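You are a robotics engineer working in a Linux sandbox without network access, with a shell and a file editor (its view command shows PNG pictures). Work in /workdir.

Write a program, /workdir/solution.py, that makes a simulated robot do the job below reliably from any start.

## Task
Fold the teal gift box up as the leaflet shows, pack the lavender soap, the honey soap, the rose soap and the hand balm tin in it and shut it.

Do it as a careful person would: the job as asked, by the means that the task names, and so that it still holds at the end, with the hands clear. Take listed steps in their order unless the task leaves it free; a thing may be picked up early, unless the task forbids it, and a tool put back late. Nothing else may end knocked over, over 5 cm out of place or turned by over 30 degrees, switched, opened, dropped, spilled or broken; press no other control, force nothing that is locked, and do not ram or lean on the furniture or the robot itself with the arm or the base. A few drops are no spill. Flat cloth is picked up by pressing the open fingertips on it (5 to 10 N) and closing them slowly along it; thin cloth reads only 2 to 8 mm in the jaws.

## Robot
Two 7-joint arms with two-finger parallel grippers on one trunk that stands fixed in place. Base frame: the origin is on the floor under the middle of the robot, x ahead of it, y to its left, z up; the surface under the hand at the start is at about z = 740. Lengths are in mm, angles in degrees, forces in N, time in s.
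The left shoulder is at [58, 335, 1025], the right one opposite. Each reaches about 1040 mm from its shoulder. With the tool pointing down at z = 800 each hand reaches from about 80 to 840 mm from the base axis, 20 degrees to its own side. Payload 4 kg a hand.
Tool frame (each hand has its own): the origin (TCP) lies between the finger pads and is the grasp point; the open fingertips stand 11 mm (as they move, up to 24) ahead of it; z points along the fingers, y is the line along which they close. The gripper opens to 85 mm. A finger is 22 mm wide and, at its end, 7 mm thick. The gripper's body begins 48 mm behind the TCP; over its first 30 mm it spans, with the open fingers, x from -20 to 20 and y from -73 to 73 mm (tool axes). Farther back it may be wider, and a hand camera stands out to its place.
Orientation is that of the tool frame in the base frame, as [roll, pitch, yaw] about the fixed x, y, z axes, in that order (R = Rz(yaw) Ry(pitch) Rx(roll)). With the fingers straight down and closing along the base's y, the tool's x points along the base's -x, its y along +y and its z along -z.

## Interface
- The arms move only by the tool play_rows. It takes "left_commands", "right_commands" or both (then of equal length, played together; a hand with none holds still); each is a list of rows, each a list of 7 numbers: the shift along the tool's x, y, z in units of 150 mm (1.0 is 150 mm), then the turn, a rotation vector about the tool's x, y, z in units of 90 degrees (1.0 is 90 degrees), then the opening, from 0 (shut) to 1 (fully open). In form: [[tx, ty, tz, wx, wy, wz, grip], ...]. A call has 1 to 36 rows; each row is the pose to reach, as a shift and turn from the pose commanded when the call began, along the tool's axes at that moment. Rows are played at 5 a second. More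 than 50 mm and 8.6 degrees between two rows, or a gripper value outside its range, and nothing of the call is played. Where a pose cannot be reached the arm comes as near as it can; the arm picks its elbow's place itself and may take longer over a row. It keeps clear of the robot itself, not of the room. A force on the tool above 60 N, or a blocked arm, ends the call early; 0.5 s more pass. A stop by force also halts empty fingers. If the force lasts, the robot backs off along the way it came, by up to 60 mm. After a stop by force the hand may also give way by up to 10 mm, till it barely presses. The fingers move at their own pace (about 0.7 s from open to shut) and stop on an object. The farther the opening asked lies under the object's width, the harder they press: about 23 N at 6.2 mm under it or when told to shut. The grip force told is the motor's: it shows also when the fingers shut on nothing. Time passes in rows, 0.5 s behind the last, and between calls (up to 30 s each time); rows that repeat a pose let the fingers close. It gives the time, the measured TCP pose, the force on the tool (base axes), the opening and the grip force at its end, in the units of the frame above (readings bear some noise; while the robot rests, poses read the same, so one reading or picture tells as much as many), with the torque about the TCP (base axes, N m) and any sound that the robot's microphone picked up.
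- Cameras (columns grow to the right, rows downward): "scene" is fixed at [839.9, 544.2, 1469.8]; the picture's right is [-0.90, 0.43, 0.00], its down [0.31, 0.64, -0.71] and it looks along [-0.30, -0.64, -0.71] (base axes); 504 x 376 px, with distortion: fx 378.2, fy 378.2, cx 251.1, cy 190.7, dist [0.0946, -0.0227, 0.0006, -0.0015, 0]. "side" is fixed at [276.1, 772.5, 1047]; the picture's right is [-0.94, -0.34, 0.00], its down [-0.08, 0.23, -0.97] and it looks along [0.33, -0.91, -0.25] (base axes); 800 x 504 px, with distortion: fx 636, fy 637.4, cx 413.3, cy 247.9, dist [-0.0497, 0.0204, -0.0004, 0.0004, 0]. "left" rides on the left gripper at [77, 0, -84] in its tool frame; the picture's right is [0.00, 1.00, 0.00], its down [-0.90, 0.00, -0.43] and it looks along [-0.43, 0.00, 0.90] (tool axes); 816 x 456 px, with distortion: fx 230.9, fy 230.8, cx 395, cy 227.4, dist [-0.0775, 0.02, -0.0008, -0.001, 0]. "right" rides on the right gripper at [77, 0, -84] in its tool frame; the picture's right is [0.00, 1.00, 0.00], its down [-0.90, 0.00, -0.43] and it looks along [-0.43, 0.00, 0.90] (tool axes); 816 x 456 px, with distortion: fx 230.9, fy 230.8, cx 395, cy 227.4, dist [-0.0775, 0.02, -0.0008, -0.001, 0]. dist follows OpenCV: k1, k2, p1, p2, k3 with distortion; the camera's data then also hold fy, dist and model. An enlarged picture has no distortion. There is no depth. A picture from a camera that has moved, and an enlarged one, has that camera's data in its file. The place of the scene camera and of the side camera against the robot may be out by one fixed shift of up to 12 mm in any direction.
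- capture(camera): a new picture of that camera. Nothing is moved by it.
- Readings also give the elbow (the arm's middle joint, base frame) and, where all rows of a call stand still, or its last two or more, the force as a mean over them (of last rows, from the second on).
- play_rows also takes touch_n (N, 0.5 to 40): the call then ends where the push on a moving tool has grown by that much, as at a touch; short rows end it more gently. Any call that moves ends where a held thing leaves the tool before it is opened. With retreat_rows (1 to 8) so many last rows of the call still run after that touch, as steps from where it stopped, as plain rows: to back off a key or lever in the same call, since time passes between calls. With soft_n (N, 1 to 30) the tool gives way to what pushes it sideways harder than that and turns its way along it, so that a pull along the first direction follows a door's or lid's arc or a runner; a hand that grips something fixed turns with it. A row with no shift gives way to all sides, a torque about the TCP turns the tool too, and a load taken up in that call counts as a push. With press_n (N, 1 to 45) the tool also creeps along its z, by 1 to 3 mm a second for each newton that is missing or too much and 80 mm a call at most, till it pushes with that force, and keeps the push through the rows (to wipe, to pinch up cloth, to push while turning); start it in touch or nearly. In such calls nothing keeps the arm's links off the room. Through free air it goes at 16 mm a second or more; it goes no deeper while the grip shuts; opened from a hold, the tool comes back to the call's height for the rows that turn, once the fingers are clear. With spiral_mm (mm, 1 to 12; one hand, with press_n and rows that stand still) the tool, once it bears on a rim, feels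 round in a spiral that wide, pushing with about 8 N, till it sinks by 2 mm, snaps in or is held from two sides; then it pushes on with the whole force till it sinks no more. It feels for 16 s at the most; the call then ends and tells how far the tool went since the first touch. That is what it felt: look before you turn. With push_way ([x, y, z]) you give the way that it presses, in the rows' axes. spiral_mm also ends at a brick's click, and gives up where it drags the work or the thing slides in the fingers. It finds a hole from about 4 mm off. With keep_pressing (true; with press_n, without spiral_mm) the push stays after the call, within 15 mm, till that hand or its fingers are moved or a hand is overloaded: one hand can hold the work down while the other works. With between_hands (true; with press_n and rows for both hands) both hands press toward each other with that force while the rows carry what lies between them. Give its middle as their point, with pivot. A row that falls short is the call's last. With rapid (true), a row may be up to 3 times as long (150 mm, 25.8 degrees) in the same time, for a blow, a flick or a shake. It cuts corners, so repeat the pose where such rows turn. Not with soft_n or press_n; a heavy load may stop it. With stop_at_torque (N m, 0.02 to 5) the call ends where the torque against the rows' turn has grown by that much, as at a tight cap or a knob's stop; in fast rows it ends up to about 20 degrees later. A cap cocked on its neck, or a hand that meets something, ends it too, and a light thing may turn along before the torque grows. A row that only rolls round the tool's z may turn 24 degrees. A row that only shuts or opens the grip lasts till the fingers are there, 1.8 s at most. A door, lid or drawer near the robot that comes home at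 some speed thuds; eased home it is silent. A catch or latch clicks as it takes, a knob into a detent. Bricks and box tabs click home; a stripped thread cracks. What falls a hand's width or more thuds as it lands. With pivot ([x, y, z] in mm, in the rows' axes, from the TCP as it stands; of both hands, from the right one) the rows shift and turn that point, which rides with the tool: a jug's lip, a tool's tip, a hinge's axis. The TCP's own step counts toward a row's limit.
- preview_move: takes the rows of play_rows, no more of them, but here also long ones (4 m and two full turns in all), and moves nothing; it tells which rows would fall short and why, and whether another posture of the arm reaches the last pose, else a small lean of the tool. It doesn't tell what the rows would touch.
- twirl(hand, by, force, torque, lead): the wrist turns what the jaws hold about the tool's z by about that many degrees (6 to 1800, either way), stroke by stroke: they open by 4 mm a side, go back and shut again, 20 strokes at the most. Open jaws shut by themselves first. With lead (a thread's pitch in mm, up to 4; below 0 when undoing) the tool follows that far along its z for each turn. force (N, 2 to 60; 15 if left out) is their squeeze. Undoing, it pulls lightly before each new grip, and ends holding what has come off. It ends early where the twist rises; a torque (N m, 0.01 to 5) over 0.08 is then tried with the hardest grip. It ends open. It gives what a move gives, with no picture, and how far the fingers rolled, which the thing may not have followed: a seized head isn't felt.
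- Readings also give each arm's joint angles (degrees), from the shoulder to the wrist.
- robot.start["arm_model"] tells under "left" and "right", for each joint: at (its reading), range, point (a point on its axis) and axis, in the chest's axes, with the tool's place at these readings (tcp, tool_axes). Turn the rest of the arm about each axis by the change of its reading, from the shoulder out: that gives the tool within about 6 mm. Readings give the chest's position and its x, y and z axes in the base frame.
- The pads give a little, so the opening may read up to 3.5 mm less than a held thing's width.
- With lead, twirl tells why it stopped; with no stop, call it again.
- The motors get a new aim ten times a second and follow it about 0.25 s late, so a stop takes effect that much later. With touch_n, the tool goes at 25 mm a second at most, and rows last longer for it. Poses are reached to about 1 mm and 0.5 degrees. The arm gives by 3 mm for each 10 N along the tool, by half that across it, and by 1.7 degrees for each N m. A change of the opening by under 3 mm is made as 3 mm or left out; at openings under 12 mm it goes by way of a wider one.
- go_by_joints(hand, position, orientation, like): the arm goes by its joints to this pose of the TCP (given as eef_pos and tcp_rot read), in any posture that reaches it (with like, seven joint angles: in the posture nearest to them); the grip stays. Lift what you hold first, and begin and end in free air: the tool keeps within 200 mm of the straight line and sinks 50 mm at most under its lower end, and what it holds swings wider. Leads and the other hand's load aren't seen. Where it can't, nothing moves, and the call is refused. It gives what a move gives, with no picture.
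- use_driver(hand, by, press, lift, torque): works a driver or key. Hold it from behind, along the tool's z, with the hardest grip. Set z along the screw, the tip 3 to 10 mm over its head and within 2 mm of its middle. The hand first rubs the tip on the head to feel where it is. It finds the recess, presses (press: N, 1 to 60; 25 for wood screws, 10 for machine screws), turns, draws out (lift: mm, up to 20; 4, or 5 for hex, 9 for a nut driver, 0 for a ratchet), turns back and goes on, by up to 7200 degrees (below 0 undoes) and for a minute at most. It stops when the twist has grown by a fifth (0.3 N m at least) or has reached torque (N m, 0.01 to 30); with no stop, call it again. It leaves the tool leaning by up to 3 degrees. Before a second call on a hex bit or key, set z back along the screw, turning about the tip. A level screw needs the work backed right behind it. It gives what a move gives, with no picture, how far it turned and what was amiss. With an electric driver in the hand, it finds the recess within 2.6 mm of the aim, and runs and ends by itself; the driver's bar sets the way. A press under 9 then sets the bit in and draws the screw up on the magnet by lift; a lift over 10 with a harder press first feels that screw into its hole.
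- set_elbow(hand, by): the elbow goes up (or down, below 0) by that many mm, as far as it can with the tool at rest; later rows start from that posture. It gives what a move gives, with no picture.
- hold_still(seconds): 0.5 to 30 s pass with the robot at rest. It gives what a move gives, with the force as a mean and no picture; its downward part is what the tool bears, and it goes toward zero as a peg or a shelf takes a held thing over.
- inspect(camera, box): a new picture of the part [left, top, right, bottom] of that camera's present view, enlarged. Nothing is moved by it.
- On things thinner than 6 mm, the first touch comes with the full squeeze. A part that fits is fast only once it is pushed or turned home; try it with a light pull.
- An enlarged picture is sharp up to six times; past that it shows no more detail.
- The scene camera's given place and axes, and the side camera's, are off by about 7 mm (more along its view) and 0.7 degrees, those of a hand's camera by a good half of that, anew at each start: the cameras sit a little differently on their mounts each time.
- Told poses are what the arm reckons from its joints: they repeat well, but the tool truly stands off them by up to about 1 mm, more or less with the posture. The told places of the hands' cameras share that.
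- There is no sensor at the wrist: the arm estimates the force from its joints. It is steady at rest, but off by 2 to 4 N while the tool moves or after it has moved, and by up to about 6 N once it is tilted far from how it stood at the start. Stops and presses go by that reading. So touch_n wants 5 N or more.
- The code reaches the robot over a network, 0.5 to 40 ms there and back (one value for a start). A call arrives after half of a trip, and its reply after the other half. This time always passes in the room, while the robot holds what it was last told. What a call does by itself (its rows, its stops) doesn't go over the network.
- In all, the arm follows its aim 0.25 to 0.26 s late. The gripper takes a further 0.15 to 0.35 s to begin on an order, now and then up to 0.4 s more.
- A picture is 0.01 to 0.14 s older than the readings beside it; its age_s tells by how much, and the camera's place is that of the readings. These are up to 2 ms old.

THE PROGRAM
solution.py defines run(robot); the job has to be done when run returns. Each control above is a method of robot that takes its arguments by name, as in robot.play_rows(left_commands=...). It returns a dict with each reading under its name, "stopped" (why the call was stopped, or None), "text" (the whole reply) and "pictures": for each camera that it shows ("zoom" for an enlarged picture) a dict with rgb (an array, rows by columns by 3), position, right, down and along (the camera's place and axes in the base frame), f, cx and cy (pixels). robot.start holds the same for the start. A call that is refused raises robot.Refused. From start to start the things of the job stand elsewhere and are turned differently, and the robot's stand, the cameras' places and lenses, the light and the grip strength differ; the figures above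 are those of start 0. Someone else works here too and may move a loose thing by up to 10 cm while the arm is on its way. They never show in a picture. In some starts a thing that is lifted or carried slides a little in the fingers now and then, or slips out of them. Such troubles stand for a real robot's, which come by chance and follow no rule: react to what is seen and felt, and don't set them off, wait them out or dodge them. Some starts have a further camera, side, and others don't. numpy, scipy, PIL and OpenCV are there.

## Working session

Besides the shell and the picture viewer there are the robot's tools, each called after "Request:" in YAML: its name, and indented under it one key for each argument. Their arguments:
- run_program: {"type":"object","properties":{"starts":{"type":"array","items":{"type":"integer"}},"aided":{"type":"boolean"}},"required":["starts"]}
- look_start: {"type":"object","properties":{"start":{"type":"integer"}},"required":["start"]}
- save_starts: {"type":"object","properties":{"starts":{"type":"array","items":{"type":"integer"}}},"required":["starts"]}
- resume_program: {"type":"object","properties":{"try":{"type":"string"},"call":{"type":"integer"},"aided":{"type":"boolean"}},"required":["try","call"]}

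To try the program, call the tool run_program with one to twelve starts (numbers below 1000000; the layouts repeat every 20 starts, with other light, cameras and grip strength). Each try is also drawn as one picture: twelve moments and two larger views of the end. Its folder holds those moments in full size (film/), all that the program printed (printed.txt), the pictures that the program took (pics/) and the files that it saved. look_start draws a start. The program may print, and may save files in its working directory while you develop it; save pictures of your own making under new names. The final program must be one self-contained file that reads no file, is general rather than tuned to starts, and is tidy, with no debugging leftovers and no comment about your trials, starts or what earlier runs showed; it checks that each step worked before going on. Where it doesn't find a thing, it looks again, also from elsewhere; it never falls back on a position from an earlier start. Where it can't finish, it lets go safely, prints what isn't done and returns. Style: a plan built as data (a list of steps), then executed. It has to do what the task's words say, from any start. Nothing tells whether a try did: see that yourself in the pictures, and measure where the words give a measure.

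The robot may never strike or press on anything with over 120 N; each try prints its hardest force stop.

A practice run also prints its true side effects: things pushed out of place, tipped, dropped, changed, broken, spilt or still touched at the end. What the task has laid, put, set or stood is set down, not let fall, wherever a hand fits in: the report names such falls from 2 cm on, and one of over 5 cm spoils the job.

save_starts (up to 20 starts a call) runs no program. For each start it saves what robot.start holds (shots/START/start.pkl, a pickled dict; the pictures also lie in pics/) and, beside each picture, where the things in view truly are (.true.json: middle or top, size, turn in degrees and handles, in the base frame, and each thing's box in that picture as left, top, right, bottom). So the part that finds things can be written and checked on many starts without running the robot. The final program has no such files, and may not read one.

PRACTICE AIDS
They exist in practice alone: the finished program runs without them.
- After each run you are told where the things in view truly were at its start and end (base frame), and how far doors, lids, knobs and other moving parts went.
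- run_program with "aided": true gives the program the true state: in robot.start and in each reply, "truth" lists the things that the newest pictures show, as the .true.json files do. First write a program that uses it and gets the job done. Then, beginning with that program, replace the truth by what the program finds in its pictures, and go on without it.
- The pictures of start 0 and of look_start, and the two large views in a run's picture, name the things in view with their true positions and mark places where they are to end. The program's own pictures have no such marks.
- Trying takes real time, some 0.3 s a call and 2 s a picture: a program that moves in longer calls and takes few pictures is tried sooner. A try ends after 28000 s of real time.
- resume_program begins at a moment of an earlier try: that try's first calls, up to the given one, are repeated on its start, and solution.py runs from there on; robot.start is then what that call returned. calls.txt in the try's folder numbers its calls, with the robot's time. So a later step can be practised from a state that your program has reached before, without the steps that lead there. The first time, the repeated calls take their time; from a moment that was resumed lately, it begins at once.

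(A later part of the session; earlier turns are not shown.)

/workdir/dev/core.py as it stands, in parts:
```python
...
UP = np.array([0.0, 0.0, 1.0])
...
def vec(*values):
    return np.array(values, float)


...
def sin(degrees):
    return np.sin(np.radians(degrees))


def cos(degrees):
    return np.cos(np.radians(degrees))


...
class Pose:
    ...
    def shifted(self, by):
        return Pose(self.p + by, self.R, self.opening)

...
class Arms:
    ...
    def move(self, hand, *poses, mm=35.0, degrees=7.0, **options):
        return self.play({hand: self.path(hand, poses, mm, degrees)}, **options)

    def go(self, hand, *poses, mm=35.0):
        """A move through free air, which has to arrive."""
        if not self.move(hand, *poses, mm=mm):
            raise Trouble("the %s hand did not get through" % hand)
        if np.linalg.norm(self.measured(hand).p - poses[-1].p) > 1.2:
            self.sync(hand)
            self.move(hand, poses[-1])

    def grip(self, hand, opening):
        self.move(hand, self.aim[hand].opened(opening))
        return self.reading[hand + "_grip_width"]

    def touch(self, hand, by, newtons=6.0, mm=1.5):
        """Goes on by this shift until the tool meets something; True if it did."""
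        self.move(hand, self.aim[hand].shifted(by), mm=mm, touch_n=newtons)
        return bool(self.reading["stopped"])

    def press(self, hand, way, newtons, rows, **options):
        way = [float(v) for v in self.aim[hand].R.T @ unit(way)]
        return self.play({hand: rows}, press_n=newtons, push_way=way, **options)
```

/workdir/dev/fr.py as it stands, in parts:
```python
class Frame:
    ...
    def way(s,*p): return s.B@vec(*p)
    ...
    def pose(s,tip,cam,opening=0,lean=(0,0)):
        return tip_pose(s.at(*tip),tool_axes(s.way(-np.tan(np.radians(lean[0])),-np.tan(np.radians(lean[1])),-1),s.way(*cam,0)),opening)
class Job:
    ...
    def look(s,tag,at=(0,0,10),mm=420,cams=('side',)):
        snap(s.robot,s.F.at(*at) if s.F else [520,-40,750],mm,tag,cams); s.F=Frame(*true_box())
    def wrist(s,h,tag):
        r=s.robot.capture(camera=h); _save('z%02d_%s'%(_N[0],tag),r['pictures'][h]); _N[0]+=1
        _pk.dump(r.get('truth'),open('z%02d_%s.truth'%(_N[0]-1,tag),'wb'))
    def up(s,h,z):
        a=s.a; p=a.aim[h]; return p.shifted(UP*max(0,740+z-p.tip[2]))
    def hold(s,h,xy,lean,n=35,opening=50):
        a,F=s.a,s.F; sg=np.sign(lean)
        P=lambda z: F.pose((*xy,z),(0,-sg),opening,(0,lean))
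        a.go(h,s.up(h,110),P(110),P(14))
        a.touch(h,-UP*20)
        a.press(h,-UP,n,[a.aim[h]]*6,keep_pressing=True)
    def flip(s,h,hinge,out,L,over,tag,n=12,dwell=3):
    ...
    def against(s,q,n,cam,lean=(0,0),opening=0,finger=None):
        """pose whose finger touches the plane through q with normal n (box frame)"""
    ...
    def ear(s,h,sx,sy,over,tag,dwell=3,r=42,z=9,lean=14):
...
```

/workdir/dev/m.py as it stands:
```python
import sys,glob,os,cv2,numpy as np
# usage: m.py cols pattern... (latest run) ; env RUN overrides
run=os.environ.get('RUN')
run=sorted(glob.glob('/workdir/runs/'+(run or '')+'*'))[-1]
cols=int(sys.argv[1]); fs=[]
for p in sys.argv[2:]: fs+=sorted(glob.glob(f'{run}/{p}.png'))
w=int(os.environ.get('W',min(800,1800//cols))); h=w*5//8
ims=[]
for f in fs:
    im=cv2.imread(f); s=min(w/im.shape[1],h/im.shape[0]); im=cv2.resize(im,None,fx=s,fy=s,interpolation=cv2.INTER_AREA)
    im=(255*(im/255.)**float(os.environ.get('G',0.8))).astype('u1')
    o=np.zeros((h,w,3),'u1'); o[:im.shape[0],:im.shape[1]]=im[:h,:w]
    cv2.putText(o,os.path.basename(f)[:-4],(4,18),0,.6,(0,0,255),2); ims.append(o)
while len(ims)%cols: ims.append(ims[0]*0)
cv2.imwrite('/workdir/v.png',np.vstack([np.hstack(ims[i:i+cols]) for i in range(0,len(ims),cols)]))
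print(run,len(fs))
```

View /workdir/v.png

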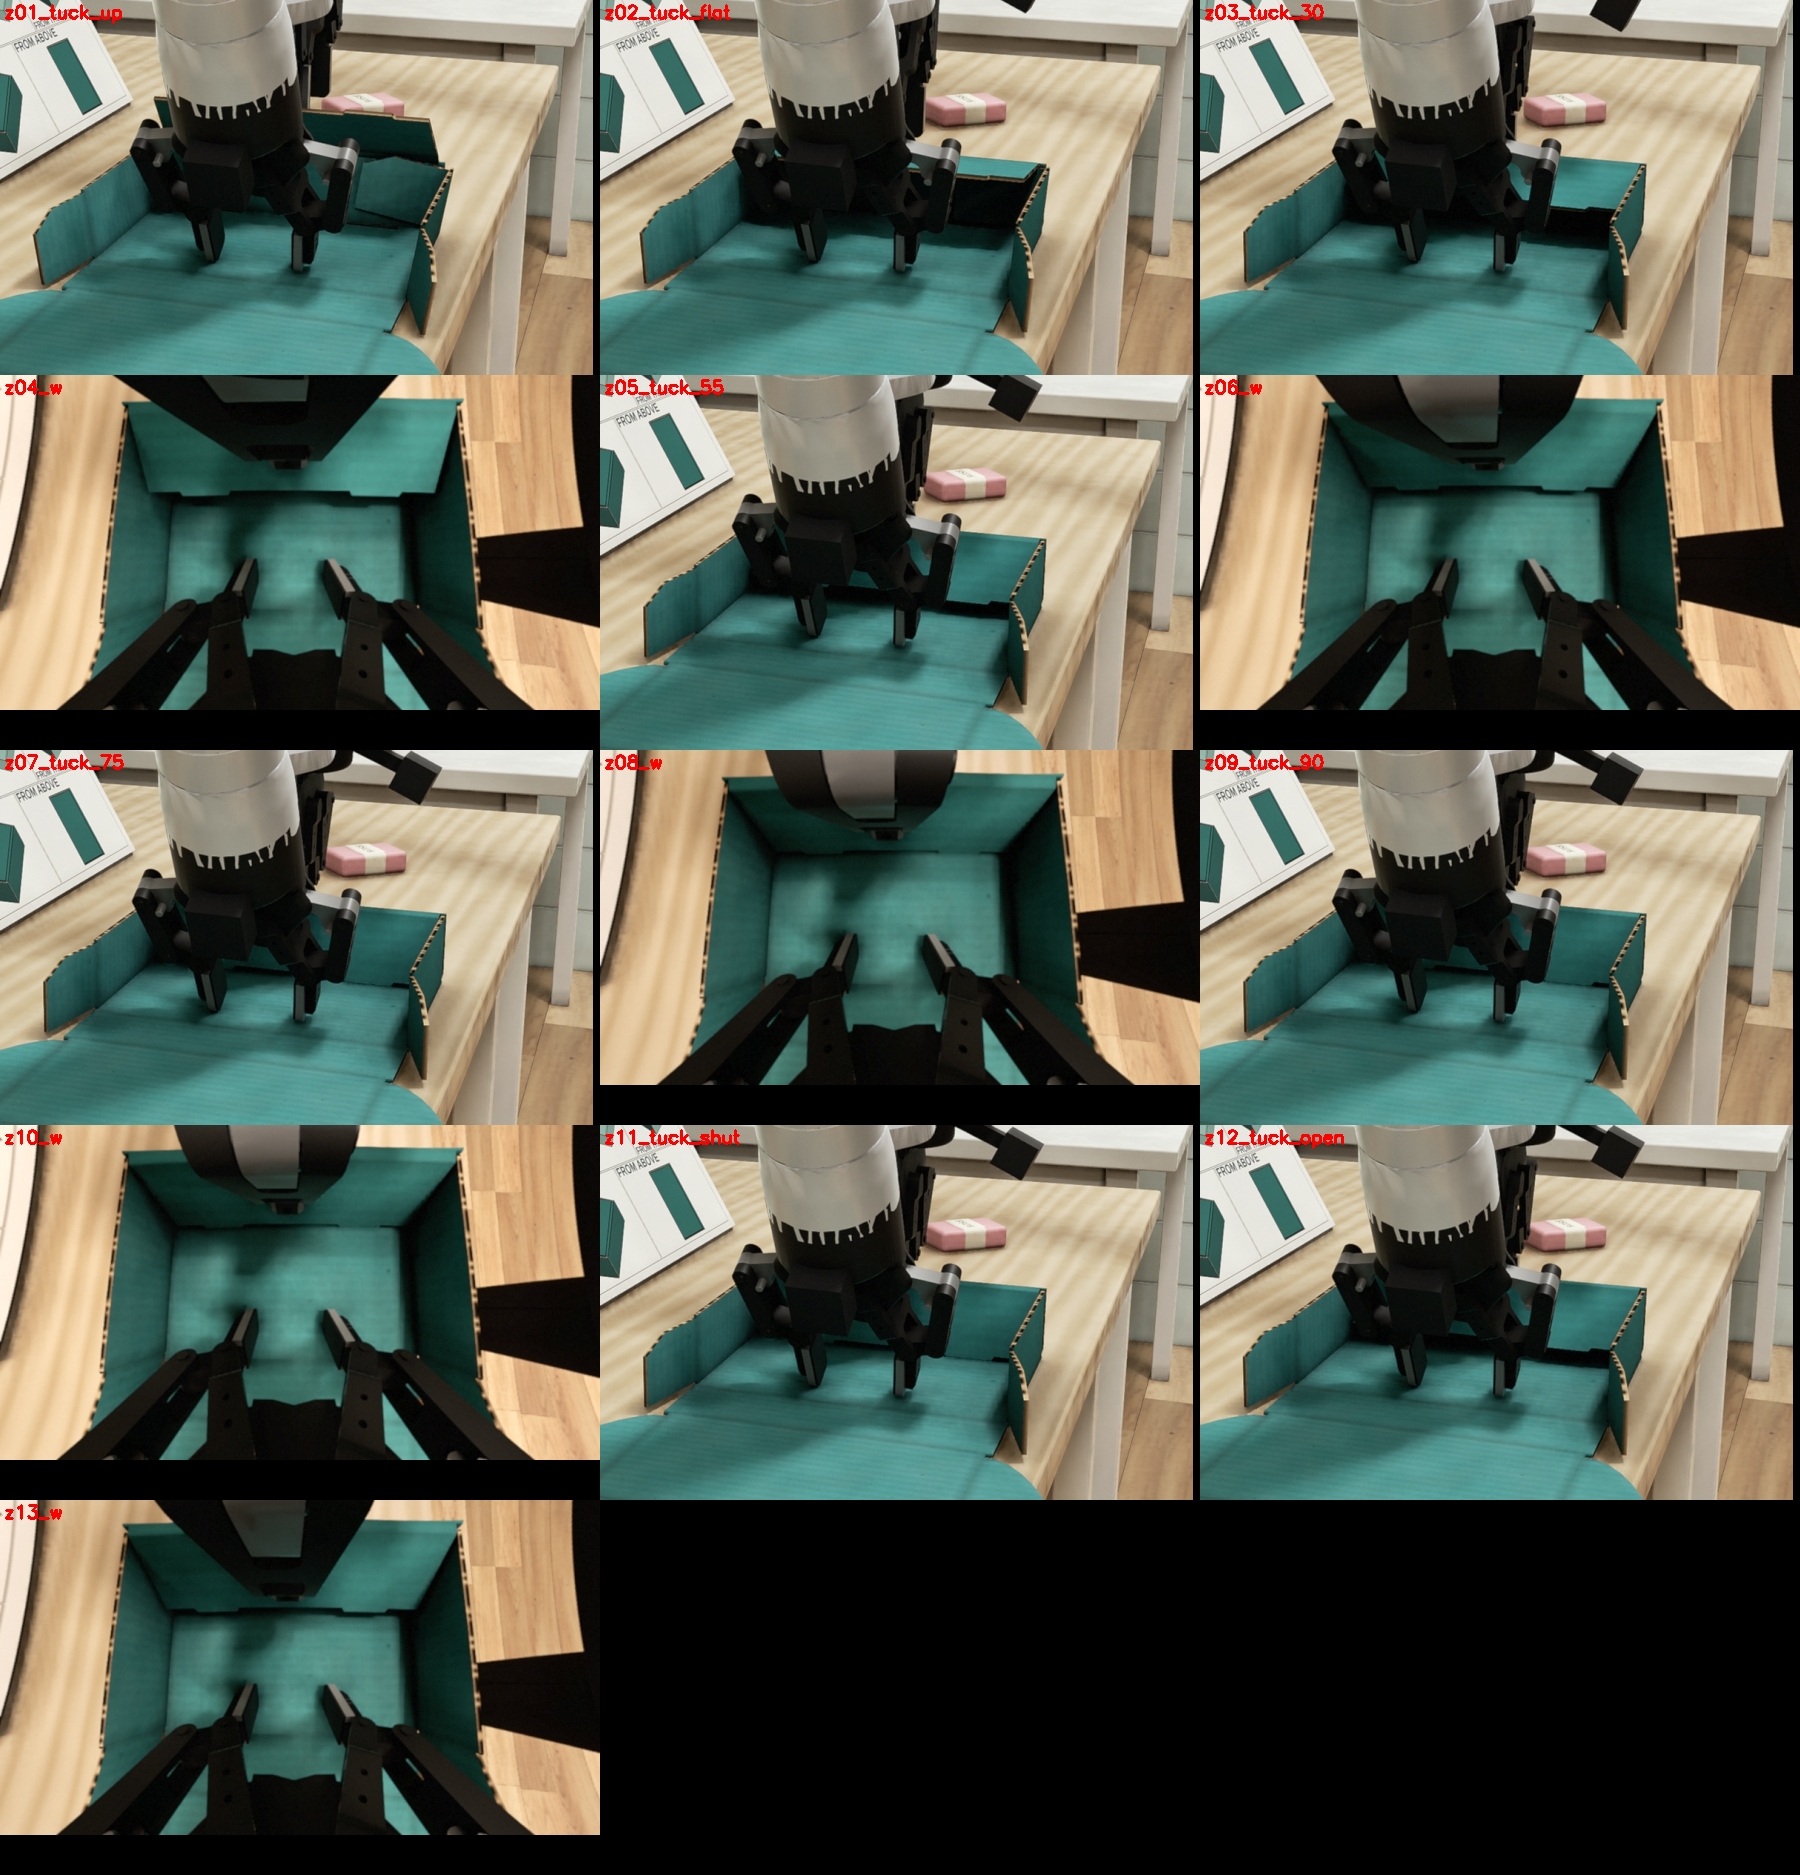

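```bash
cd /workdir && tail -4 runs/018_start0/calls.txt; cat > dev/t2.py <<'EOF'
def run(robot):
    J=Job(robot); a=J.a; h='right'; a.aim[h].opening=40
    J.look('s'); C=(0,-70,30)
    P=lambda y,z,o: J.F.pose((0,y,z),(-1,0),o)
    a.move(h,P(-57,23,22),P(-57,23,22),mm=3)
    J.look('pre',C)
    a.grip(h,0)
    J.look('shut',C)
    for k in range(3):
        a.move(h,a.aim[h].shifted(UP*2+J.F.way(0,-2,0)),a.aim[h].shifted(UP*2+J.F.way(0,-2,0)))
        J.look('lift',C)
    a.grip(h,30)
    J.look('open',C); J.wrist('left','w')
EOF
cat dev/core.py dev/dbg.py dev/fr.py dev/t2.py > solution.py
```

```text
89 155.8 s inspect
90 158.0 s play_rows
91 158.0 s inspect
92 158.1 s capture
```

Request:
resume_program:
  try: "018_start0"
  call: 90
  aided: true

```text
start 0: the program ran to its end; ended at 165 s after 15 calls; force stops 0; side effects: gift box is still touched; picture: runs/019_start0/film.png
truly, at the start (base frame, mm): teal gift box middle [562.0, -71.0, 741.0], turned 8.0 degrees; lavender soap middle [534.0, 323.0, 750.0], turned 78.0 degrees; teal gift box inside top [561.0, -69.0, 743.0], turned 8.0 degrees; honey soap middle [711.0, 193.0, 750.0], turned 38.0 degrees; rose soap middle [530.0, -406.0, 750.0], turned -140.0 degrees; hand balm tin middle [633.0, -309.0, 749.0], turned 16.0 degrees; teal gift box lid flap middle [525.0, 184.0, 741.0], turned to 0.0 degrees (shut 90.0, open 0.0); teal gift box lid middle [537.0, 104.0, 741.0], turned to -0.0 degrees (shut 90.0, open 0.0); teal gift box left lid wing middle [423.0, 90.0, 741.0], turned to 0.0 degrees (shut 90.0, open 0.0); teal gift box right lid wing middle [650.0, 123.0, 741.0], turned to 0.0 degrees (shut 90.0, open 0.0); teal gift box back wall middle [549.0, 19.0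, 741.0], turned to -0.0 degrees (shut 90.0, open 0.0); teal gift box left back ear middle [425.0, 1.0, 741.0], turned to 0.0 degrees (shut 90.0, open 0.0); teal gift box left front ear middle [450.0, -180.0, 741.0], turned to -0.0 degrees (shut 90.0, open 0.0); teal gift box right back ear middle [673.0, 36.0, 741.0], turned to 0.0 degrees (shut 90.0, open 0.0); teal gift box inner wall middle [582.0, -214.0, 741.0], turned to -0.0 degrees (shut 90.0, open 0.0); teal gift box wall top middle [578.0, -188.0, 741.0], turned to -0.0 degrees (shut 90.0, open 0.0)
truly, at the end (base frame, mm): teal gift box middle [513.0, -45.0, 741.0], turned 1.0 degrees; lavender soap middle [534.0, 323.0, 750.0], turned 78.0 degrees; teal gift box inside top [513.0, -44.0, 743.0], turned 1.0 degrees; honey soap middle [711.0, 193.0, 750.0], turned 38.0 degrees; rose soap middle [530.0, -406.0, 750.0], turned -140.0 degrees; hand balm tin middle [633.0, -309.0, 749.0], turned 16.0 degrees; teal gift box wall top middle [514.0, -109.0, 790.0], turned to 76.8 degrees (shut 90.0, open 0.0); teal gift box inner wall middle [513.0, -105.0, 767.0], turned to 102.1 degrees (shut 90.0, open 0.0); teal gift box front wall middle [514.0, -112.0, 766.0], turned to 89.6 degrees (shut 90.0, open 0.0); teal gift box back wall middle [511.0, 45.0, 742.0], turned to 0.1 degrees (shut 90.0, open 0.0); teal gift box left front ear middle [441.0, -110.0, 766.0], turned to 89.6 degrees (shut 90.0, open 0.0); teal gift box left side middle [411.0, -47.0, 766.0], turned to 88.6 degrees (shut 90.0, open 0.0); teal gift box right side middle [615.0, -44.0, 766.0], turned to 88.6 degrees (shut 90.0, open 0.0); teal gift box left back ear middle [401.0, 42.0, 765.0], turned to -18.6 degrees (shut 90.0, open 0.0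); teal gift box right back ear middle [619.0, 46.0, 765.0], turned to -11.3 degrees (shut 90.0, open 0.0); teal gift box lid middle [510.0, 131.0, 742.0], turned to -0.1 degrees (shut 90.0, open 0.0)
truly, parts that move: teal gift box lid flap turns from 90 (shut) to 0 (open) degrees: 0 at the start, 0 to 0 on the way, 0 at the end; teal gift box lid turns from 90 (shut) to 0 (open) degrees: -0 at the start, -0.1 to -0 on the way, -0.1 at the end; teal gift box left lid wing turns from 90 (shut) to 0 (open) degrees: 0 at the start, 0 to 0 on the way, 0 at the end; teal gift box right lid wing turns from 90 (shut) to 0 (open) degrees: 0 at the start, 0 to 0 on the way, 0 at the end; teal gift box back wall turns from 90 (shut) to 0 (open) degrees: -0 at the start, -0 to 0.1 on the way, 0.1 at the end; teal gift box left back ear turns from 90 (shut) to 0 (open) degrees: 0 at the start, -18.6 to 0 on the way, -18.6 at the end; teal gift box left front ear turns from 90 (shut) to 0 (open) degrees: -0 at the start, -0 to 98.2 on the way, 89.6 at the end; teal gift box right back ear turns from 90 (shut) to 0 (open) degrees: 0 at the start, -11.3 to 0 on the way, -11.3 at the end
z00_s {'wall top': 91.4, 'inner wall': 47.5, 'front wall': 87.8, 'right front ear': 89.5, 'left side': 90.0, 'right side': 89.9, 'left back ear': -18.6, 'right back ear': -11.3} [513.0, -45.0, 741.0] 1.0 0
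  t=159.0 l[509.8 0.1 765.2] F[-2.8 3.2 34.3] w54 R[514.3 -102.8 779.6] F[1.1 5.1 6.9] w23
z01_pre {'wall top': 96.4, 'inner wall': 62.6, 'front wall': 88.7, 'right front ear': 89.8, 'left side': 90.0, 'right side': 90.0, 'left back ear': -18.6, 'right back ear': -11.3} [513.0, -45.0, 741.0] 1.0 0
  t=160.1 l[509.8 0.0 765.2] F[-2.6 3.2 34.4] w54 R[514.5 -103.8 779.8] F[-0.1 4.1 7.5] w20
z02_shut {'wall top': 86.5, 'inner wall': 76.8, 'front wall': 88.8, 'right front ear': 89.5, 'left side': 89.0, 'right side': 89.0, 'left back ear': -18.6, 'right back ear': -11.3} [513.0, -45.0, 741.0] 1.0 0
  t=161.1 l[509.8 -0.1 765.2] F[-2.4 3.2 34.1] w54 R[514.3 -105.1 780.1] F[0.0 5.0 3.6] w18
z03_lift {'wall top': 79.4, 'inner wall': 87.8, 'front wall': 88.8, 'right front ear': 89.5, 'left front ear': 89.5, 'left side': 88.5, 'right side': 88.5, 'left back ear': -18.6, 'right back ear': -11.3} [513.0, -45.0, 741.0] 1.0 0
  t=162.0 l[509.8 -0.2 765.2] F[-2.4 3.1 34.0] w54 R[514.3 -107.4 780.1] F[0.3 5.4 2.0] w13
z04_lift {'wall top': 70.3, 'inner wall': 104.3, 'front wall': 89.5, 'right front ear': 89.6, 'left front ear': 89.6, 'left side': 88.3, 'right side': 88.3, 'left back ear': -18.6, 'right back ear': -11.3} [513.0, -45.0, 741.0] 1.0 0
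  t=162.9 l[509.8 -0.3 765.2] F[-2.9 2.8 34.1] w54 R[514.3 -109.0 780.1] F[2.1 7.4 -2.6] w9
z05_lift {'wall top': 71.0, 'inner wall': 109.2, 'front wall': 89.9, 'right front ear': 89.6, 'left front ear': 89.6, 'left side': 88.4, 'right side': 88.4, 'left back ear': -18.6, 'right back ear': -11.3} [513.0, -45.0, 741.0] 1.0 0
  t=165.1 l[509.8 -0.4 765.2] F[-2.6 3.0 34.1] w54 R[513.8 -109.0 780.5] F[-1.5 0.7 0.8] w30
z06_open {'wall top': 76.8, 'inner wall': 102.1, 'front wall': 89.6, 'right front ear': 89.6, 'left front ear': 89.6, 'left side': 88.6, 'right side': 88.6, 'left back ear': -18.6, 'right back ear': -11.3} [513.0, -45.0, 741.0] 1.0 0
```

```bash
cd /workdir && tail -3 runs/019_start0/calls.txt; cat > dev/t2.py <<'EOF'
def run(robot):
    J=Job(robot); a=J.a; h='right'; a.aim[h].opening=30
    print([k for k in robot.start.keys()])
    J.look('s'); C=(0,-70,30)
    P=lambda y,z,o: J.F.pose((0,y,z),(-1,0),o)
    a.go(h,P(-63,70,30),P(-60,62,0))
    for n in (8,15,25):
        a.touch(h,-UP*16,n,1)
        print(a.reading['text'].split('chest')[-1][-300:])
        J.look('press%d'%n,C)
        a.move(h,a.aim[h].shifted(UP*10))
        J.look('free',C)
    a.go(h,P(-120,120,0))
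    J.wrist('left','w')
EOF
cat dev/core.py dev/dbg.py dev/fr.py dev/t2.py > solution.py
```

```text
103 165.1 s play_rows
104 165.1 s inspect
105 165.2 s capture
```

Request:
resume_program:
  try: "019_start0"
  call: 103
  aided: true

```text
start 0: the program ran to its end; ended at 184 s after 19 calls; force stops 0; side effects: gift box is still touched; picture: runs/020_start0/film.png
truly, at the start (base frame, mm): teal gift box middle [562.0, -71.0, 741.0], turned 8.0 degrees; lavender soap middle [534.0, 323.0, 750.0], turned 78.0 degrees; teal gift box inside top [561.0, -69.0, 743.0], turned 8.0 degrees; honey soap middle [711.0, 193.0, 750.0], turned 38.0 degrees; rose soap middle [530.0, -406.0, 750.0], turned -140.0 degrees; hand balm tin middle [633.0, -309.0, 749.0], turned 16.0 degrees; teal gift box lid flap middle [525.0, 184.0, 741.0], turned to 0.0 degrees (shut 90.0, open 0.0); teal gift box lid middle [537.0, 104.0, 741.0], turned to -0.0 degrees (shut 90.0, open 0.0); teal gift box left lid wing middle [423.0, 90.0, 741.0], turned to 0.0 degrees (shut 90.0, open 0.0); teal gift box right lid wing middle [650.0, 123.0, 741.0], turned to 0.0 degrees (shut 90.0, open 0.0); teal gift box back wall middle [549.0, 19.0, 741.0], turned to -0.0 degrees (shut 90.0, open 0.0); teal gift box left back ear middle [425.0, 1.0, 741.0], turned to 0.0 degrees (shut 90.0, open 0.0); teal gift box left front ear middle [450.0, -180.0, 741.0], turned to -0.0 degrees (shut 90.0, open 0.0); teal gift box right back ear middle [673.0, 36.0, 741.0], turned to 0.0 degrees (shut 90.0, open 0.0); teal gift box inner wall middle [582.0, -214.0, 741.0], turned to -0.0 degrees (shut 90.0, open 0.0); teal gift box wall top middle [578.0, -188.0, 741.0], turned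 to -0.0 degrees (shut 90.0, open 0.0)
truly, at the end (base frame, mm): teal gift box middle [513.0, -46.0, 741.0], turned 1.0 degrees; lavender soap middle [534.0, 323.0, 750.0], turned 78.0 degrees; teal gift box inside top [513.0, -44.0, 743.0], turned 1.0 degrees; honey soap middle [711.0, 193.0, 750.0], turned 38.0 degrees; rose soap middle [530.0, -406.0, 750.0], turned -140.0 degrees; hand balm tin middle [633.0, -309.0, 749.0], turned 16.0 degrees; teal gift box back wall middle [512.0, 45.0, 742.0], turned to 0.1 degrees (shut 90.0, open 0.0); teal gift box inner wall middle [514.0, -105.0, 766.0], turned to 89.9 degrees (shut 90.0, open 0.0); teal gift box left side middle [411.0, -47.0, 766.0], turned to 89.2 degrees (shut 90.0, open 0.0); teal gift box wall top middle [514.0, -109.0, 790.0], turned to 89.2 degrees (shut 90.0, open 0.0); teal gift box front wall middle [514.0, -112.0, 766.0], turned to 89.4 degrees (shut 90.0, open 0.0); teal gift box right side middle [615.0, -44.0, 766.0], turned to 89.2 degrees (shut 90.0, open 0.0); teal gift box left back ear middle [401.0, 42.0, 765.0], turned to -18.6 degrees (shut 90.0, open 0.0); teal gift box right back ear middle [619.0, 46.0, 765.0], turned to -11.3 degrees (shut 90.0, open 0.0); teal gift box lid middle [510.0, 131.0, 742.0], turned to -0.1 degrees (shut 90.0, open 0.0); teal gift box left lid wing middle [396.0, 132.0, 742.0], turned to 0.0 degrees (shut 90.0, open 0.0)
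truly, parts that move: teal gift box lid flap turns from 90 (shut) to 0 (open) degrees: 0 at the start, 0 to 0 on the way, 0 at the end; teal gift box lid turns from 90 (shut) to 0 (open) degrees: -0 at the start, -0.1 to -0 on the way, -0.1 at the end; teal gift box left lid wing turns from 90 (shut) to 0 (open) degrees: 0 at the start, 0 to 0 on the way, 0 at the end; teal gift box right lid wing turns from 90 (shut) to 0 (open) degrees: 0 at the start, 0 to 0 on the way, 0 at the end; teal gift box back wall turns from 90 (shut) to 0 (open) degrees: -0 at the start, -0 to 0.1 on the way, 0.1 at the end; teal gift box left back ear turns from 90 (shut) to 0 (open) degrees: 0 at the start, -18.6 to 0 on the way, -18.6 at the end; teal gift box left front ear turns from 90 (shut) to 0 (open) degrees: -0 at the start, -0 to 90.5 on the way, 89.6 at the end; teal gift box right back ear turns from 90 (shut) to 0 (open) degrees: 0 at the start, -11.3 to 0 on the way, -11.3 at the end
.5 l[509.8 -0.4 765.2] F[-2.7 2.9 34.1] w54 R[513.7 -104.8 826.2] F[0.4 -1.9 2.0] w0
  t=171.0 l[509.8 -0.4 765.2] F[-2.7 2.8 34.3] w54 R[514.3 -105.8 816.4] F[-0.8 -1.6 2.8] w0 | heard: click, click |touch
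 axes: [[1.0, 0.0, 0.0006], [0.0, 1.0, 0.0], [-0.0006, 0.0, 1.0]]
heard: click, click
stopped in row 15 (right hand): the force on the tool changed by as much as was asked; the commanded pose now lies on the row's line, as far along as the tool got
z01_press8 {'wall top': 80.5, 'inner wall': 98.5, 'front wall': 89.5, 'left front ear': 89.6, 'left side': 88.7, 'right side': 88.7, 'left back ear': -18.6, 'right back ear': -11.3} [513.0, -45.0, 741.0] 1.0 0
  t=171.7 l[509.8 -0.4 765.2] F[-2.6 2.9 33.9] w54 R[514.6 -105.2 826.2] F[-0.3 -2.1 0.8] w0
z02_free {'wall top': 80.5, 'inner wall': 98.5, 'front wall': 89.5, 'left front ear': 89.6, 'left side': 88.7, 'right side': 88.7, 'left back ear': -18.6, 'right back ear': -11.3} [513.0, -45.0, 741.0] 1.0 0
  t=175.5 l[509.8 -0.4 765.2] F[-2.5 2.6 33.6] w54 R[514.5 -104.7 815.9] F[-2.6 -2.9 11.6] w0
 axes: [[1.0, 0.0, 0.0008], [0.0, 1.0, 0.0], [-0.0008, 0.0, 1.0]]
z03_press15 {'wall top': 80.6, 'inner wall': 98.5, 'front wall': 89.7, 'left front ear': 89.8, 'left side': 88.7, 'right side': 88.7, 'left back ear': -18.6, 'right back ear': -11.3} [513.0, -45.0, 741.0] 1.0 0
  t=176.2 l[509.8 -0.4 765.2] F[-2.8 2.8 34.3] w54 R[513.5 -105.4 819.4] F[0.2 -0.5 0.7] w0
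z04_free {'wall top': 80.6, 'inner wall': 98.5, 'front wall': 89.5, 'left front ear': 89.6, 'left side': 88.7, 'right side': 88.7, 'left back ear': -18.6, 'right back ear': -11.3} [513.0, -45.0, 741.0] 1.0 0
  t=180.0 l[509.8 -0.4 765.2] F[-2.3 2.6 33.6] w54 R[514.5 -103.9 814.7] F[-4.4 -1.2 21.7] w0
 axes: [[1.0, 0.0, 0.0011], [0.0, 1.0, -0.0001], [-0.0011, 0.0001, 1.0]]
z05_press25 {'wall top': 88.9, 'inner wall': 90.2, 'front wall': 90.5, 'left front ear': 90.5, 'left side': 89.2, 'right side': 89.2, 'left back ear': -18.6, 'right back ear': -11.3} [513.0, -46.0, 741.0] 1.0 0
  t=180.7 l[509.8 -0.5 765.2] F[-2.8 2.8 34.3] w54 R[514.0 -104.9 815.3] F[1.1 1.1 3.6] w0
z06_free {'wall top': 89.2, 'inner wall': 89.9, 'front wall': 89.4, 'left front ear': 89.6, 'left side': 89.2, 'right side': 89.2, 'left back ear': -18.6, 'right back ear': -11.3} [513.0, -46.0, 741.0] 1.0 0
  t=182.6 l[509.8 -0.5 765.2] F[-2.7 2.8 33.9] w54 R[514.5 -165.0 882.7] F[-0.7 0.2 2.3] w0
  t=184.1 l[509.8 -0.5 765.2] F[-2.6 2.8 34.0] w54 R[515.7 -167.4 884.8] F[-1.1 -1.6 0.4] w0
```

```bash
cd /workdir; head -12 runs/020_start0/printed.txt | cut -c1-400; python3 dev/m.py 2 'z0[5-9]*'
```

```text
['stopped', 'text', 't', 'left_eef_pos', 'left_tcp_rot', 'left_wrist_force', 'left_mean force', 'left_still pressing with', 'left_ft_torque', 'left_grip_width', 'left_grip_force', 'left_joint angles', 'left_elbow', 'right_eef_pos', 'right_tcp_rot', 'right_wrist_force', 'right_mean force', 'right_ft_torque', 'right_grip_width', 'right_grip_force', 'right_joint angles', 'right_elbow', "right joints 
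z00_s {'wall top': 76.8, 'inner wall': 102.1, 'front wall': 89.6, 'left front ear': 89.6, 'left side': 88.6, 'right side': 88.6, 'left back ear': -18.6, 'right back ear': -11.3} [513.0, -45.0, 741.0] 1.0 0
  t=166.8 l[509.8 -0.4 765.2] F[-2.7 3.0 34.3] w54 R[513.7 -107.4 827.4] F[0.6 -2.0 2.1] w0
  t=167.5 l[509.8 -0.4 765.2] F[-2.7 2.9 34.1] w54 R[513.7 -104.8 826.2] F[0.4 -1.9 2.0] w0
  t=171.0 l[509.8 -0.4 765.2] F[-2.7 2.8 34.3] w54 R[514.3 -105.8 816.4] F[-0.8 -1.6 2.8] w0 | heard: click, click |touch
 axes: [[1.0, 0.0, 0.0006], [0.0, 1.0, 0.0], [-0.0006, 0.0, 1.0]]
heard: click, click
stopped in row 15 (right hand): the force on the tool changed by as much as was asked; the commanded pose now lies on the row's line, as far along as the tool got
z01_press8 {'wall top': 80.5, 'inner wall': 98.5, 'front wall': 89.5, 'left front ear': 89.6, 'left side': 88.7, 'right side': 88.7, 'left back ear': -18.6, 'right back ear': -11.3} [513.0, -45.0, 741.0] 1.0 0
  t=171.7 l[509.8 -0.4 765.2] F[-2.6 2.9 33.9] w54 R[514.6 -105.2 826.2] F[-0.3 -2.1 0.8] w0
z02_free {'wall top': 80.5, 'inner wall': 98.5, 'front wall': 89.5, 'left front ear': 89.6, 'left side': 88.7, 'right side': 88.7, 'left back ear': -18.6, 'right back ear': -11.3} [513.0, -45.0, 741.0] 1.0 0
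  t=175.5 l[509.8 -0.4 765.2] F[-2.5 2.6 33.6] w54 R[514.5 -104.7 815.9] F[-2.6 -2.9 11.6] w0
/workdir/runs/020_start0 3
```

View /workdir/v.png

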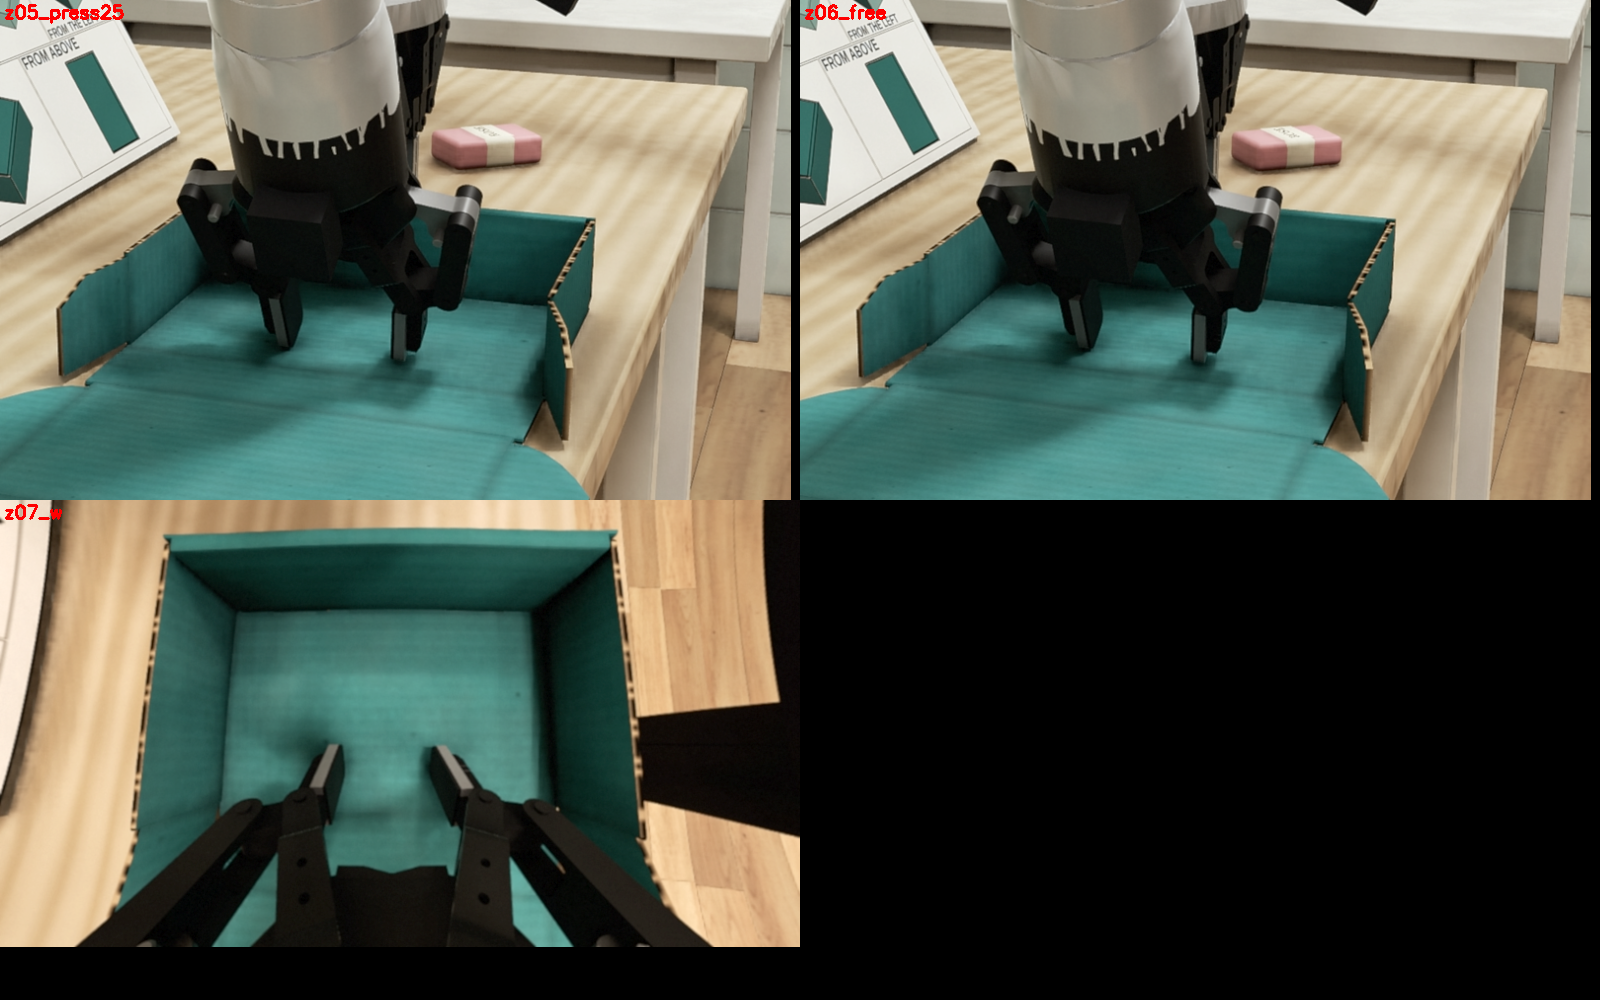

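```bash
cd /workdir && tail -3 runs/020_start0/calls.txt; cat >> dev/fr.py <<'EOF'
    def lidpt(s,tb,tl,r,gap=0,X=0):
        d=lambda t: vec(0,cos(t),sin(t)); t=tb+tl; n=vec(0,sin(t),-cos(t))
        return vec(X,66.5,1.4)+48*d(tb)+r*d(t)+(1.4+gap)*n,n
    def backwall(s,h):
        a=s.a; C=(0,130,70); d=lambda t: vec(0,cos(t),sin(t))
        def G(tb,o,back=0):
            tl=np.interp(tb,[0,15],[0,10]); t=np.interp(tb,[0,55],[92,122])
            q=vec(0,66.5,1.4)+48*d(tb)+123*d(tb+tl)+(16+back)*d(t)
            return s.F.pose(q,(-1,0),o,(0,90-t))
        a.go(h,s.up(h,90),G(0,36,60),G(0,36))
        a.grip(h,0)
        s.look('pinch',C)
        a.move(h,*[G(t,0) for t in np.arange(2.5,50.1,2.5)],mm=10)
        s.robot.hold_still(seconds=2)
        s.look('lifted',C)
        a.move(h,*[G(t,0) for t in np.arange(45,27,-3)],mm=12)
        a.grip(h,40)
        a.move(h,G(27,40,45))
        s.look('let',C)
        def R(t):
            q=vec(0,66.5,1.4)+150*d(t)
            lam=np.interp(t,[40,90],[50,20])
            return s.against(q+1.4*vec(0,sin(t),-cos(t)),vec(0,sin(t),-cos(t)),(0,-1),(0,lam))
        p=R(12)
        a.go(h,s.F.pose((0,300,130),(0,-1),0,(0,50)),p.shifted(s.F.way(0,60,0)),p)
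        s.look('under',C)
        a.move(h,*[R(t) for t in np.arange(15,60.1,3)],mm=10)
        s.look('ramp60',C)
        a.move(h,*[R(t) for t in np.arange(63,99.1,3)],mm=10)
        s.robot.hold_still(seconds=3)
        s.look('ramp99',C)
        a.move(h,*[R(t) for t in np.arange(93,40,-6)],mm=20)
        s.look('backfree',C)
EOF
cat > dev/t2.py <<'EOF'
def run(robot):
    J=Job(robot); a=J.a; a.aim['right'].opening=0; a.aim['left'].opening=50
    J.look('s')
    P=lambda y,z,o: J.F.pose((0,y,z),(-1,0),o)
    a.go('left',J.up('left',110),J.F.pose((0,150,130),(-1,0),0))
    a.go('right',P(-62,100,0),P(-62,58,0))
    a.touch('right',-UP*12); a.press('right',-UP,22,[a.aim['right']]*5,keep_pressing=True)
    J.ear('left',-1,1,150,'nearback',r=38)
    J.ear('left',1,1,150,'farback',r=38)
    J.wrist('right','ears')
    a.go('left',J.F.pose((0,300,130),(-1,0),0))
    J.hold('right',(0,135),-30)
    J.look('hold'); J.wrist('right','hold')
    J.flip('left',(97,195),(1,0),40,160,'farwing',dwell=5)
    J.flip('left',(-97,195),(-1,0),40,160,'nearwing',dwell=5)
    J.flip('left',(45,237.5),(0,1),40,172,'flap',dwell=5)
    J.wrist('right','lid')
EOF
cat dev/core.py dev/dbg.py dev/fr.py dev/t2.py > solution.py
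```

```text
120 182.6 s play_rows
121 184.1 s play_rows
122 184.1 s capture
```

Request:
resume_program:
  try: "020_start0"
  call: 121
  aided: true

```text
start 0: the program crashed; ended at 185 s after 3 calls; force stops 0; side effects: none; picture: runs/021_start0/film.png
truly, at the start (base frame, mm): teal gift box middle [562.0, -71.0, 741.0], turned 8.0 degrees; lavender soap middle [534.0, 323.0, 750.0], turned 78.0 degrees; teal gift box inside top [561.0, -69.0, 743.0], turned 8.0 degrees; honey soap middle [711.0, 193.0, 750.0], turned 38.0 degrees; rose soap middle [530.0, -406.0, 750.0], turned -140.0 degrees; hand balm tin middle [633.0, -309.0, 749.0], turned 16.0 degrees; teal gift box lid flap middle [525.0, 184.0, 741.0], turned to 0.0 degrees (shut 90.0, open 0.0); teal gift box lid middle [537.0, 104.0, 741.0], turned to -0.0 degrees (shut 90.0, open 0.0); teal gift box left lid wing middle [423.0, 90.0, 741.0], turned to 0.0 degrees (shut 90.0, open 0.0); teal gift box right lid wing middle [650.0, 123.0, 741.0], turned to 0.0 degrees (shut 90.0, open 0.0); teal gift box back wall middle [549.0, 19.0, 741.0], turned to -0.0 degrees (shut 90.0, open 0.0); teal gift box left back ear middle [425.0, 1.0, 741.0], turned to 0.0 degrees (shut 90.0, open 0.0); teal gift box left front ear middle [450.0, -180.0, 741.0], turned to -0.0 degrees (shut 90.0, open 0.0); teal gift box right back ear middle [673.0, 36.0, 741.0], turned to 0.0 degrees (shut 90.0, open 0.0); teal gift box inner wall middle [582.0, -214.0, 741.0], turned to -0.0 degrees (shut 90.0, open 0.0); teal gift box wall top middle [578.0, -188.0, 741.0], turned to -0.0 degrees (shut 90.0, open 0.0)
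truly, at the end (base frame, mm): teal gift box middle [511.0, -44.0, 741.0], turned 1.0 degrees; lavender soap middle [534.0, 323.0, 750.0], turned 78.0 degrees; teal gift box inside top [511.0, -43.0, 743.0], turned 1.0 degrees; honey soap middle [711.0, 193.0, 750.0], turned 38.0 degrees; rose soap middle [530.0, -406.0, 750.0], turned -140.0 degrees; hand balm tin middle [633.0, -309.0, 749.0], turned 16.0 degrees; teal gift box back wall middle [510.0, 47.0, 742.0], turned to 0.0 degrees (shut 90.0, open 0.0); teal gift box wall top middle [512.0, -108.0, 790.0], turned to 89.2 degrees (shut 90.0, open 0.0); teal gift box inner wall middle [512.0, -104.0, 766.0], turned to 89.9 degrees (shut 90.0, open 0.0); teal gift box left side middle [409.0, -46.0, 766.0], turned to 89.2 degrees (shut 90.0, open 0.0); teal gift box left back ear middle [400.0, 43.0, 765.0], turned to -18.6 degrees (shut 90.0, open 0.0); teal gift box front wall middle [512.0, -111.0, 766.0], turned to 89.4 degrees (shut 90.0, open 0.0); teal gift box right side middle [613.0, -43.0, 766.0], turned to 89.2 degrees (shut 90.0, open 0.0); teal gift box right back ear middle [617.0, 47.0, 765.0], turned to -11.3 degrees (shut 90.0, open 0.0); teal gift box lid middle [509.0, 132.0, 742.0], turned to -0.0 degrees (shut 90.0, open 0.0); teal gift box left lid wing middle [394.0, 133.0, 742.0], turned to 0.0 degrees (shut 90.0, open 0.0)
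truly, parts that move: teal gift box lid flap turns from 90 (shut) to 0 (open) degrees: 0 at the start, 0 to 0 on the way, 0 at the end; teal gift box lid turns from 90 (shut) to 0 (open) degrees: -0 at the start, -0.1 to -0 on the way, -0 at the end; teal gift box left lid wing turns from 90 (shut) to 0 (open) degrees: 0 at the start, 0 to 0 on the way, 0 at the end; teal gift box right lid wing turns from 90 (shut) to 0 (open) degrees: 0 at the start, 0 to 0 on the way, 0 at the end; teal gift box back wall turns from 90 (shut) to 0 (open) degrees: -0 at the start, -0 to 0.1 on the way, 0 at the end; teal gift box left back ear turns from 90 (shut) to 0 (open) degrees: 0 at the start, -18.6 to 0 on the way, -18.6 at the end; teal gift box left front ear turns from 90 (shut) to 0 (open) degrees: -0 at the start, -0 to 90.5 on the way, 89.6 at the end; teal gift box right back ear turns from 90 (shut) to 0 (open) degrees: 0 at the start, -11.3 to 0 on the way, -11.3 at the end
z00_s {'inner wall': 89.9, 'left side': 89.2, 'wall top': 89.2, 'front wall': 89.4, 'right side': 89.2, 'left back ear': -18.6, 'right back ear': -11.3, 'left front ear': 89.6} [513.0, -46.0, 741.0] 1.0 0
  t=185.0 L[505.6 3.0 812.6] F[0.0 -0.4 -0.8] w48 | stopped in row 3 (left hand): the held thing left the tool; the commanded pose is now the measured one
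Traceback (most recent call last):
  File "solution.py", line 369, in run
    a.go('left',J.up('left',110),J.F.pose((0,150,130),(-1,0),0))
    ~~~~^^^^^^^^^^^^^^^^^^^^^^^^^^^^^^^^^^^^^^^^^^^^^^^^^^^^^^^^
  File "solution.py", line 159, in go
    raise Trouble("the %s hand did not get through" % hand)
<run_path>.Trouble: the left hand did not get through
```

```bash
cd /workdir; head -42 runs/021_start0/printed.txt | cut -c1-260; python3 dev/m.py 4 'z0[1-9]*' 'z1*' 'z2*'
```

```text
z00_s {'inner wall': 89.9, 'left side': 89.2, 'wall top': 89.2, 'front wall': 89.4, 'right side': 89.2, 'left back ear': -18.6, 'right back ear': -11.3, 'left front ear': 89.6} [513.0, -46.0, 741.0] 1.0 0
  t=185.0 L[505.6 3.0 812.6] F[0.0 -0.4 -0.8] w48 | stopped in row 3 (left hand): the held thing left the tool; the commanded pose is now the measured one
Traceback (most recent call last):
  File "solution.py", line 369, in run
    a.go('left',J.up('left',110),J.F.pose((0,150,130),(-1,0),0))
    ~~~~^^^^^^^^^^^^^^^^^^^^^^^^^^^^^^^^^^^^^^^^^^^^^^^^^^^^^^^^
  File "solution.py", line 159, in go
    raise Trouble("the %s hand did not get through" % hand)
<run_path>.Trouble: the left hand did not get throughTraceback (most recent call last):
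  File "/workdir/dev/m.py", line 15, in <module>
    cv2.imwrite('/workdir/v.png',np.vstack([np.hstack(ims[i:i+cols]) for i in range(0,len(ims),cols)]))
                                 ~~~~~~~~~^^^^^^^^^^^^^^^^^^^^^^^^^^^^^^^^^^^^^^^^^^^^^^^^^^^^^^^^^^^^
    return _nx.concatenate(arrs, 0, dtype=dtype, casting=casting)
           ~~~~~~~~~~~~~~~^^^^^^^^^^^^^^^^^^^^^^^^^^^^^^^^^^^^^^^
ValueError: need at least one array to concatenate
```

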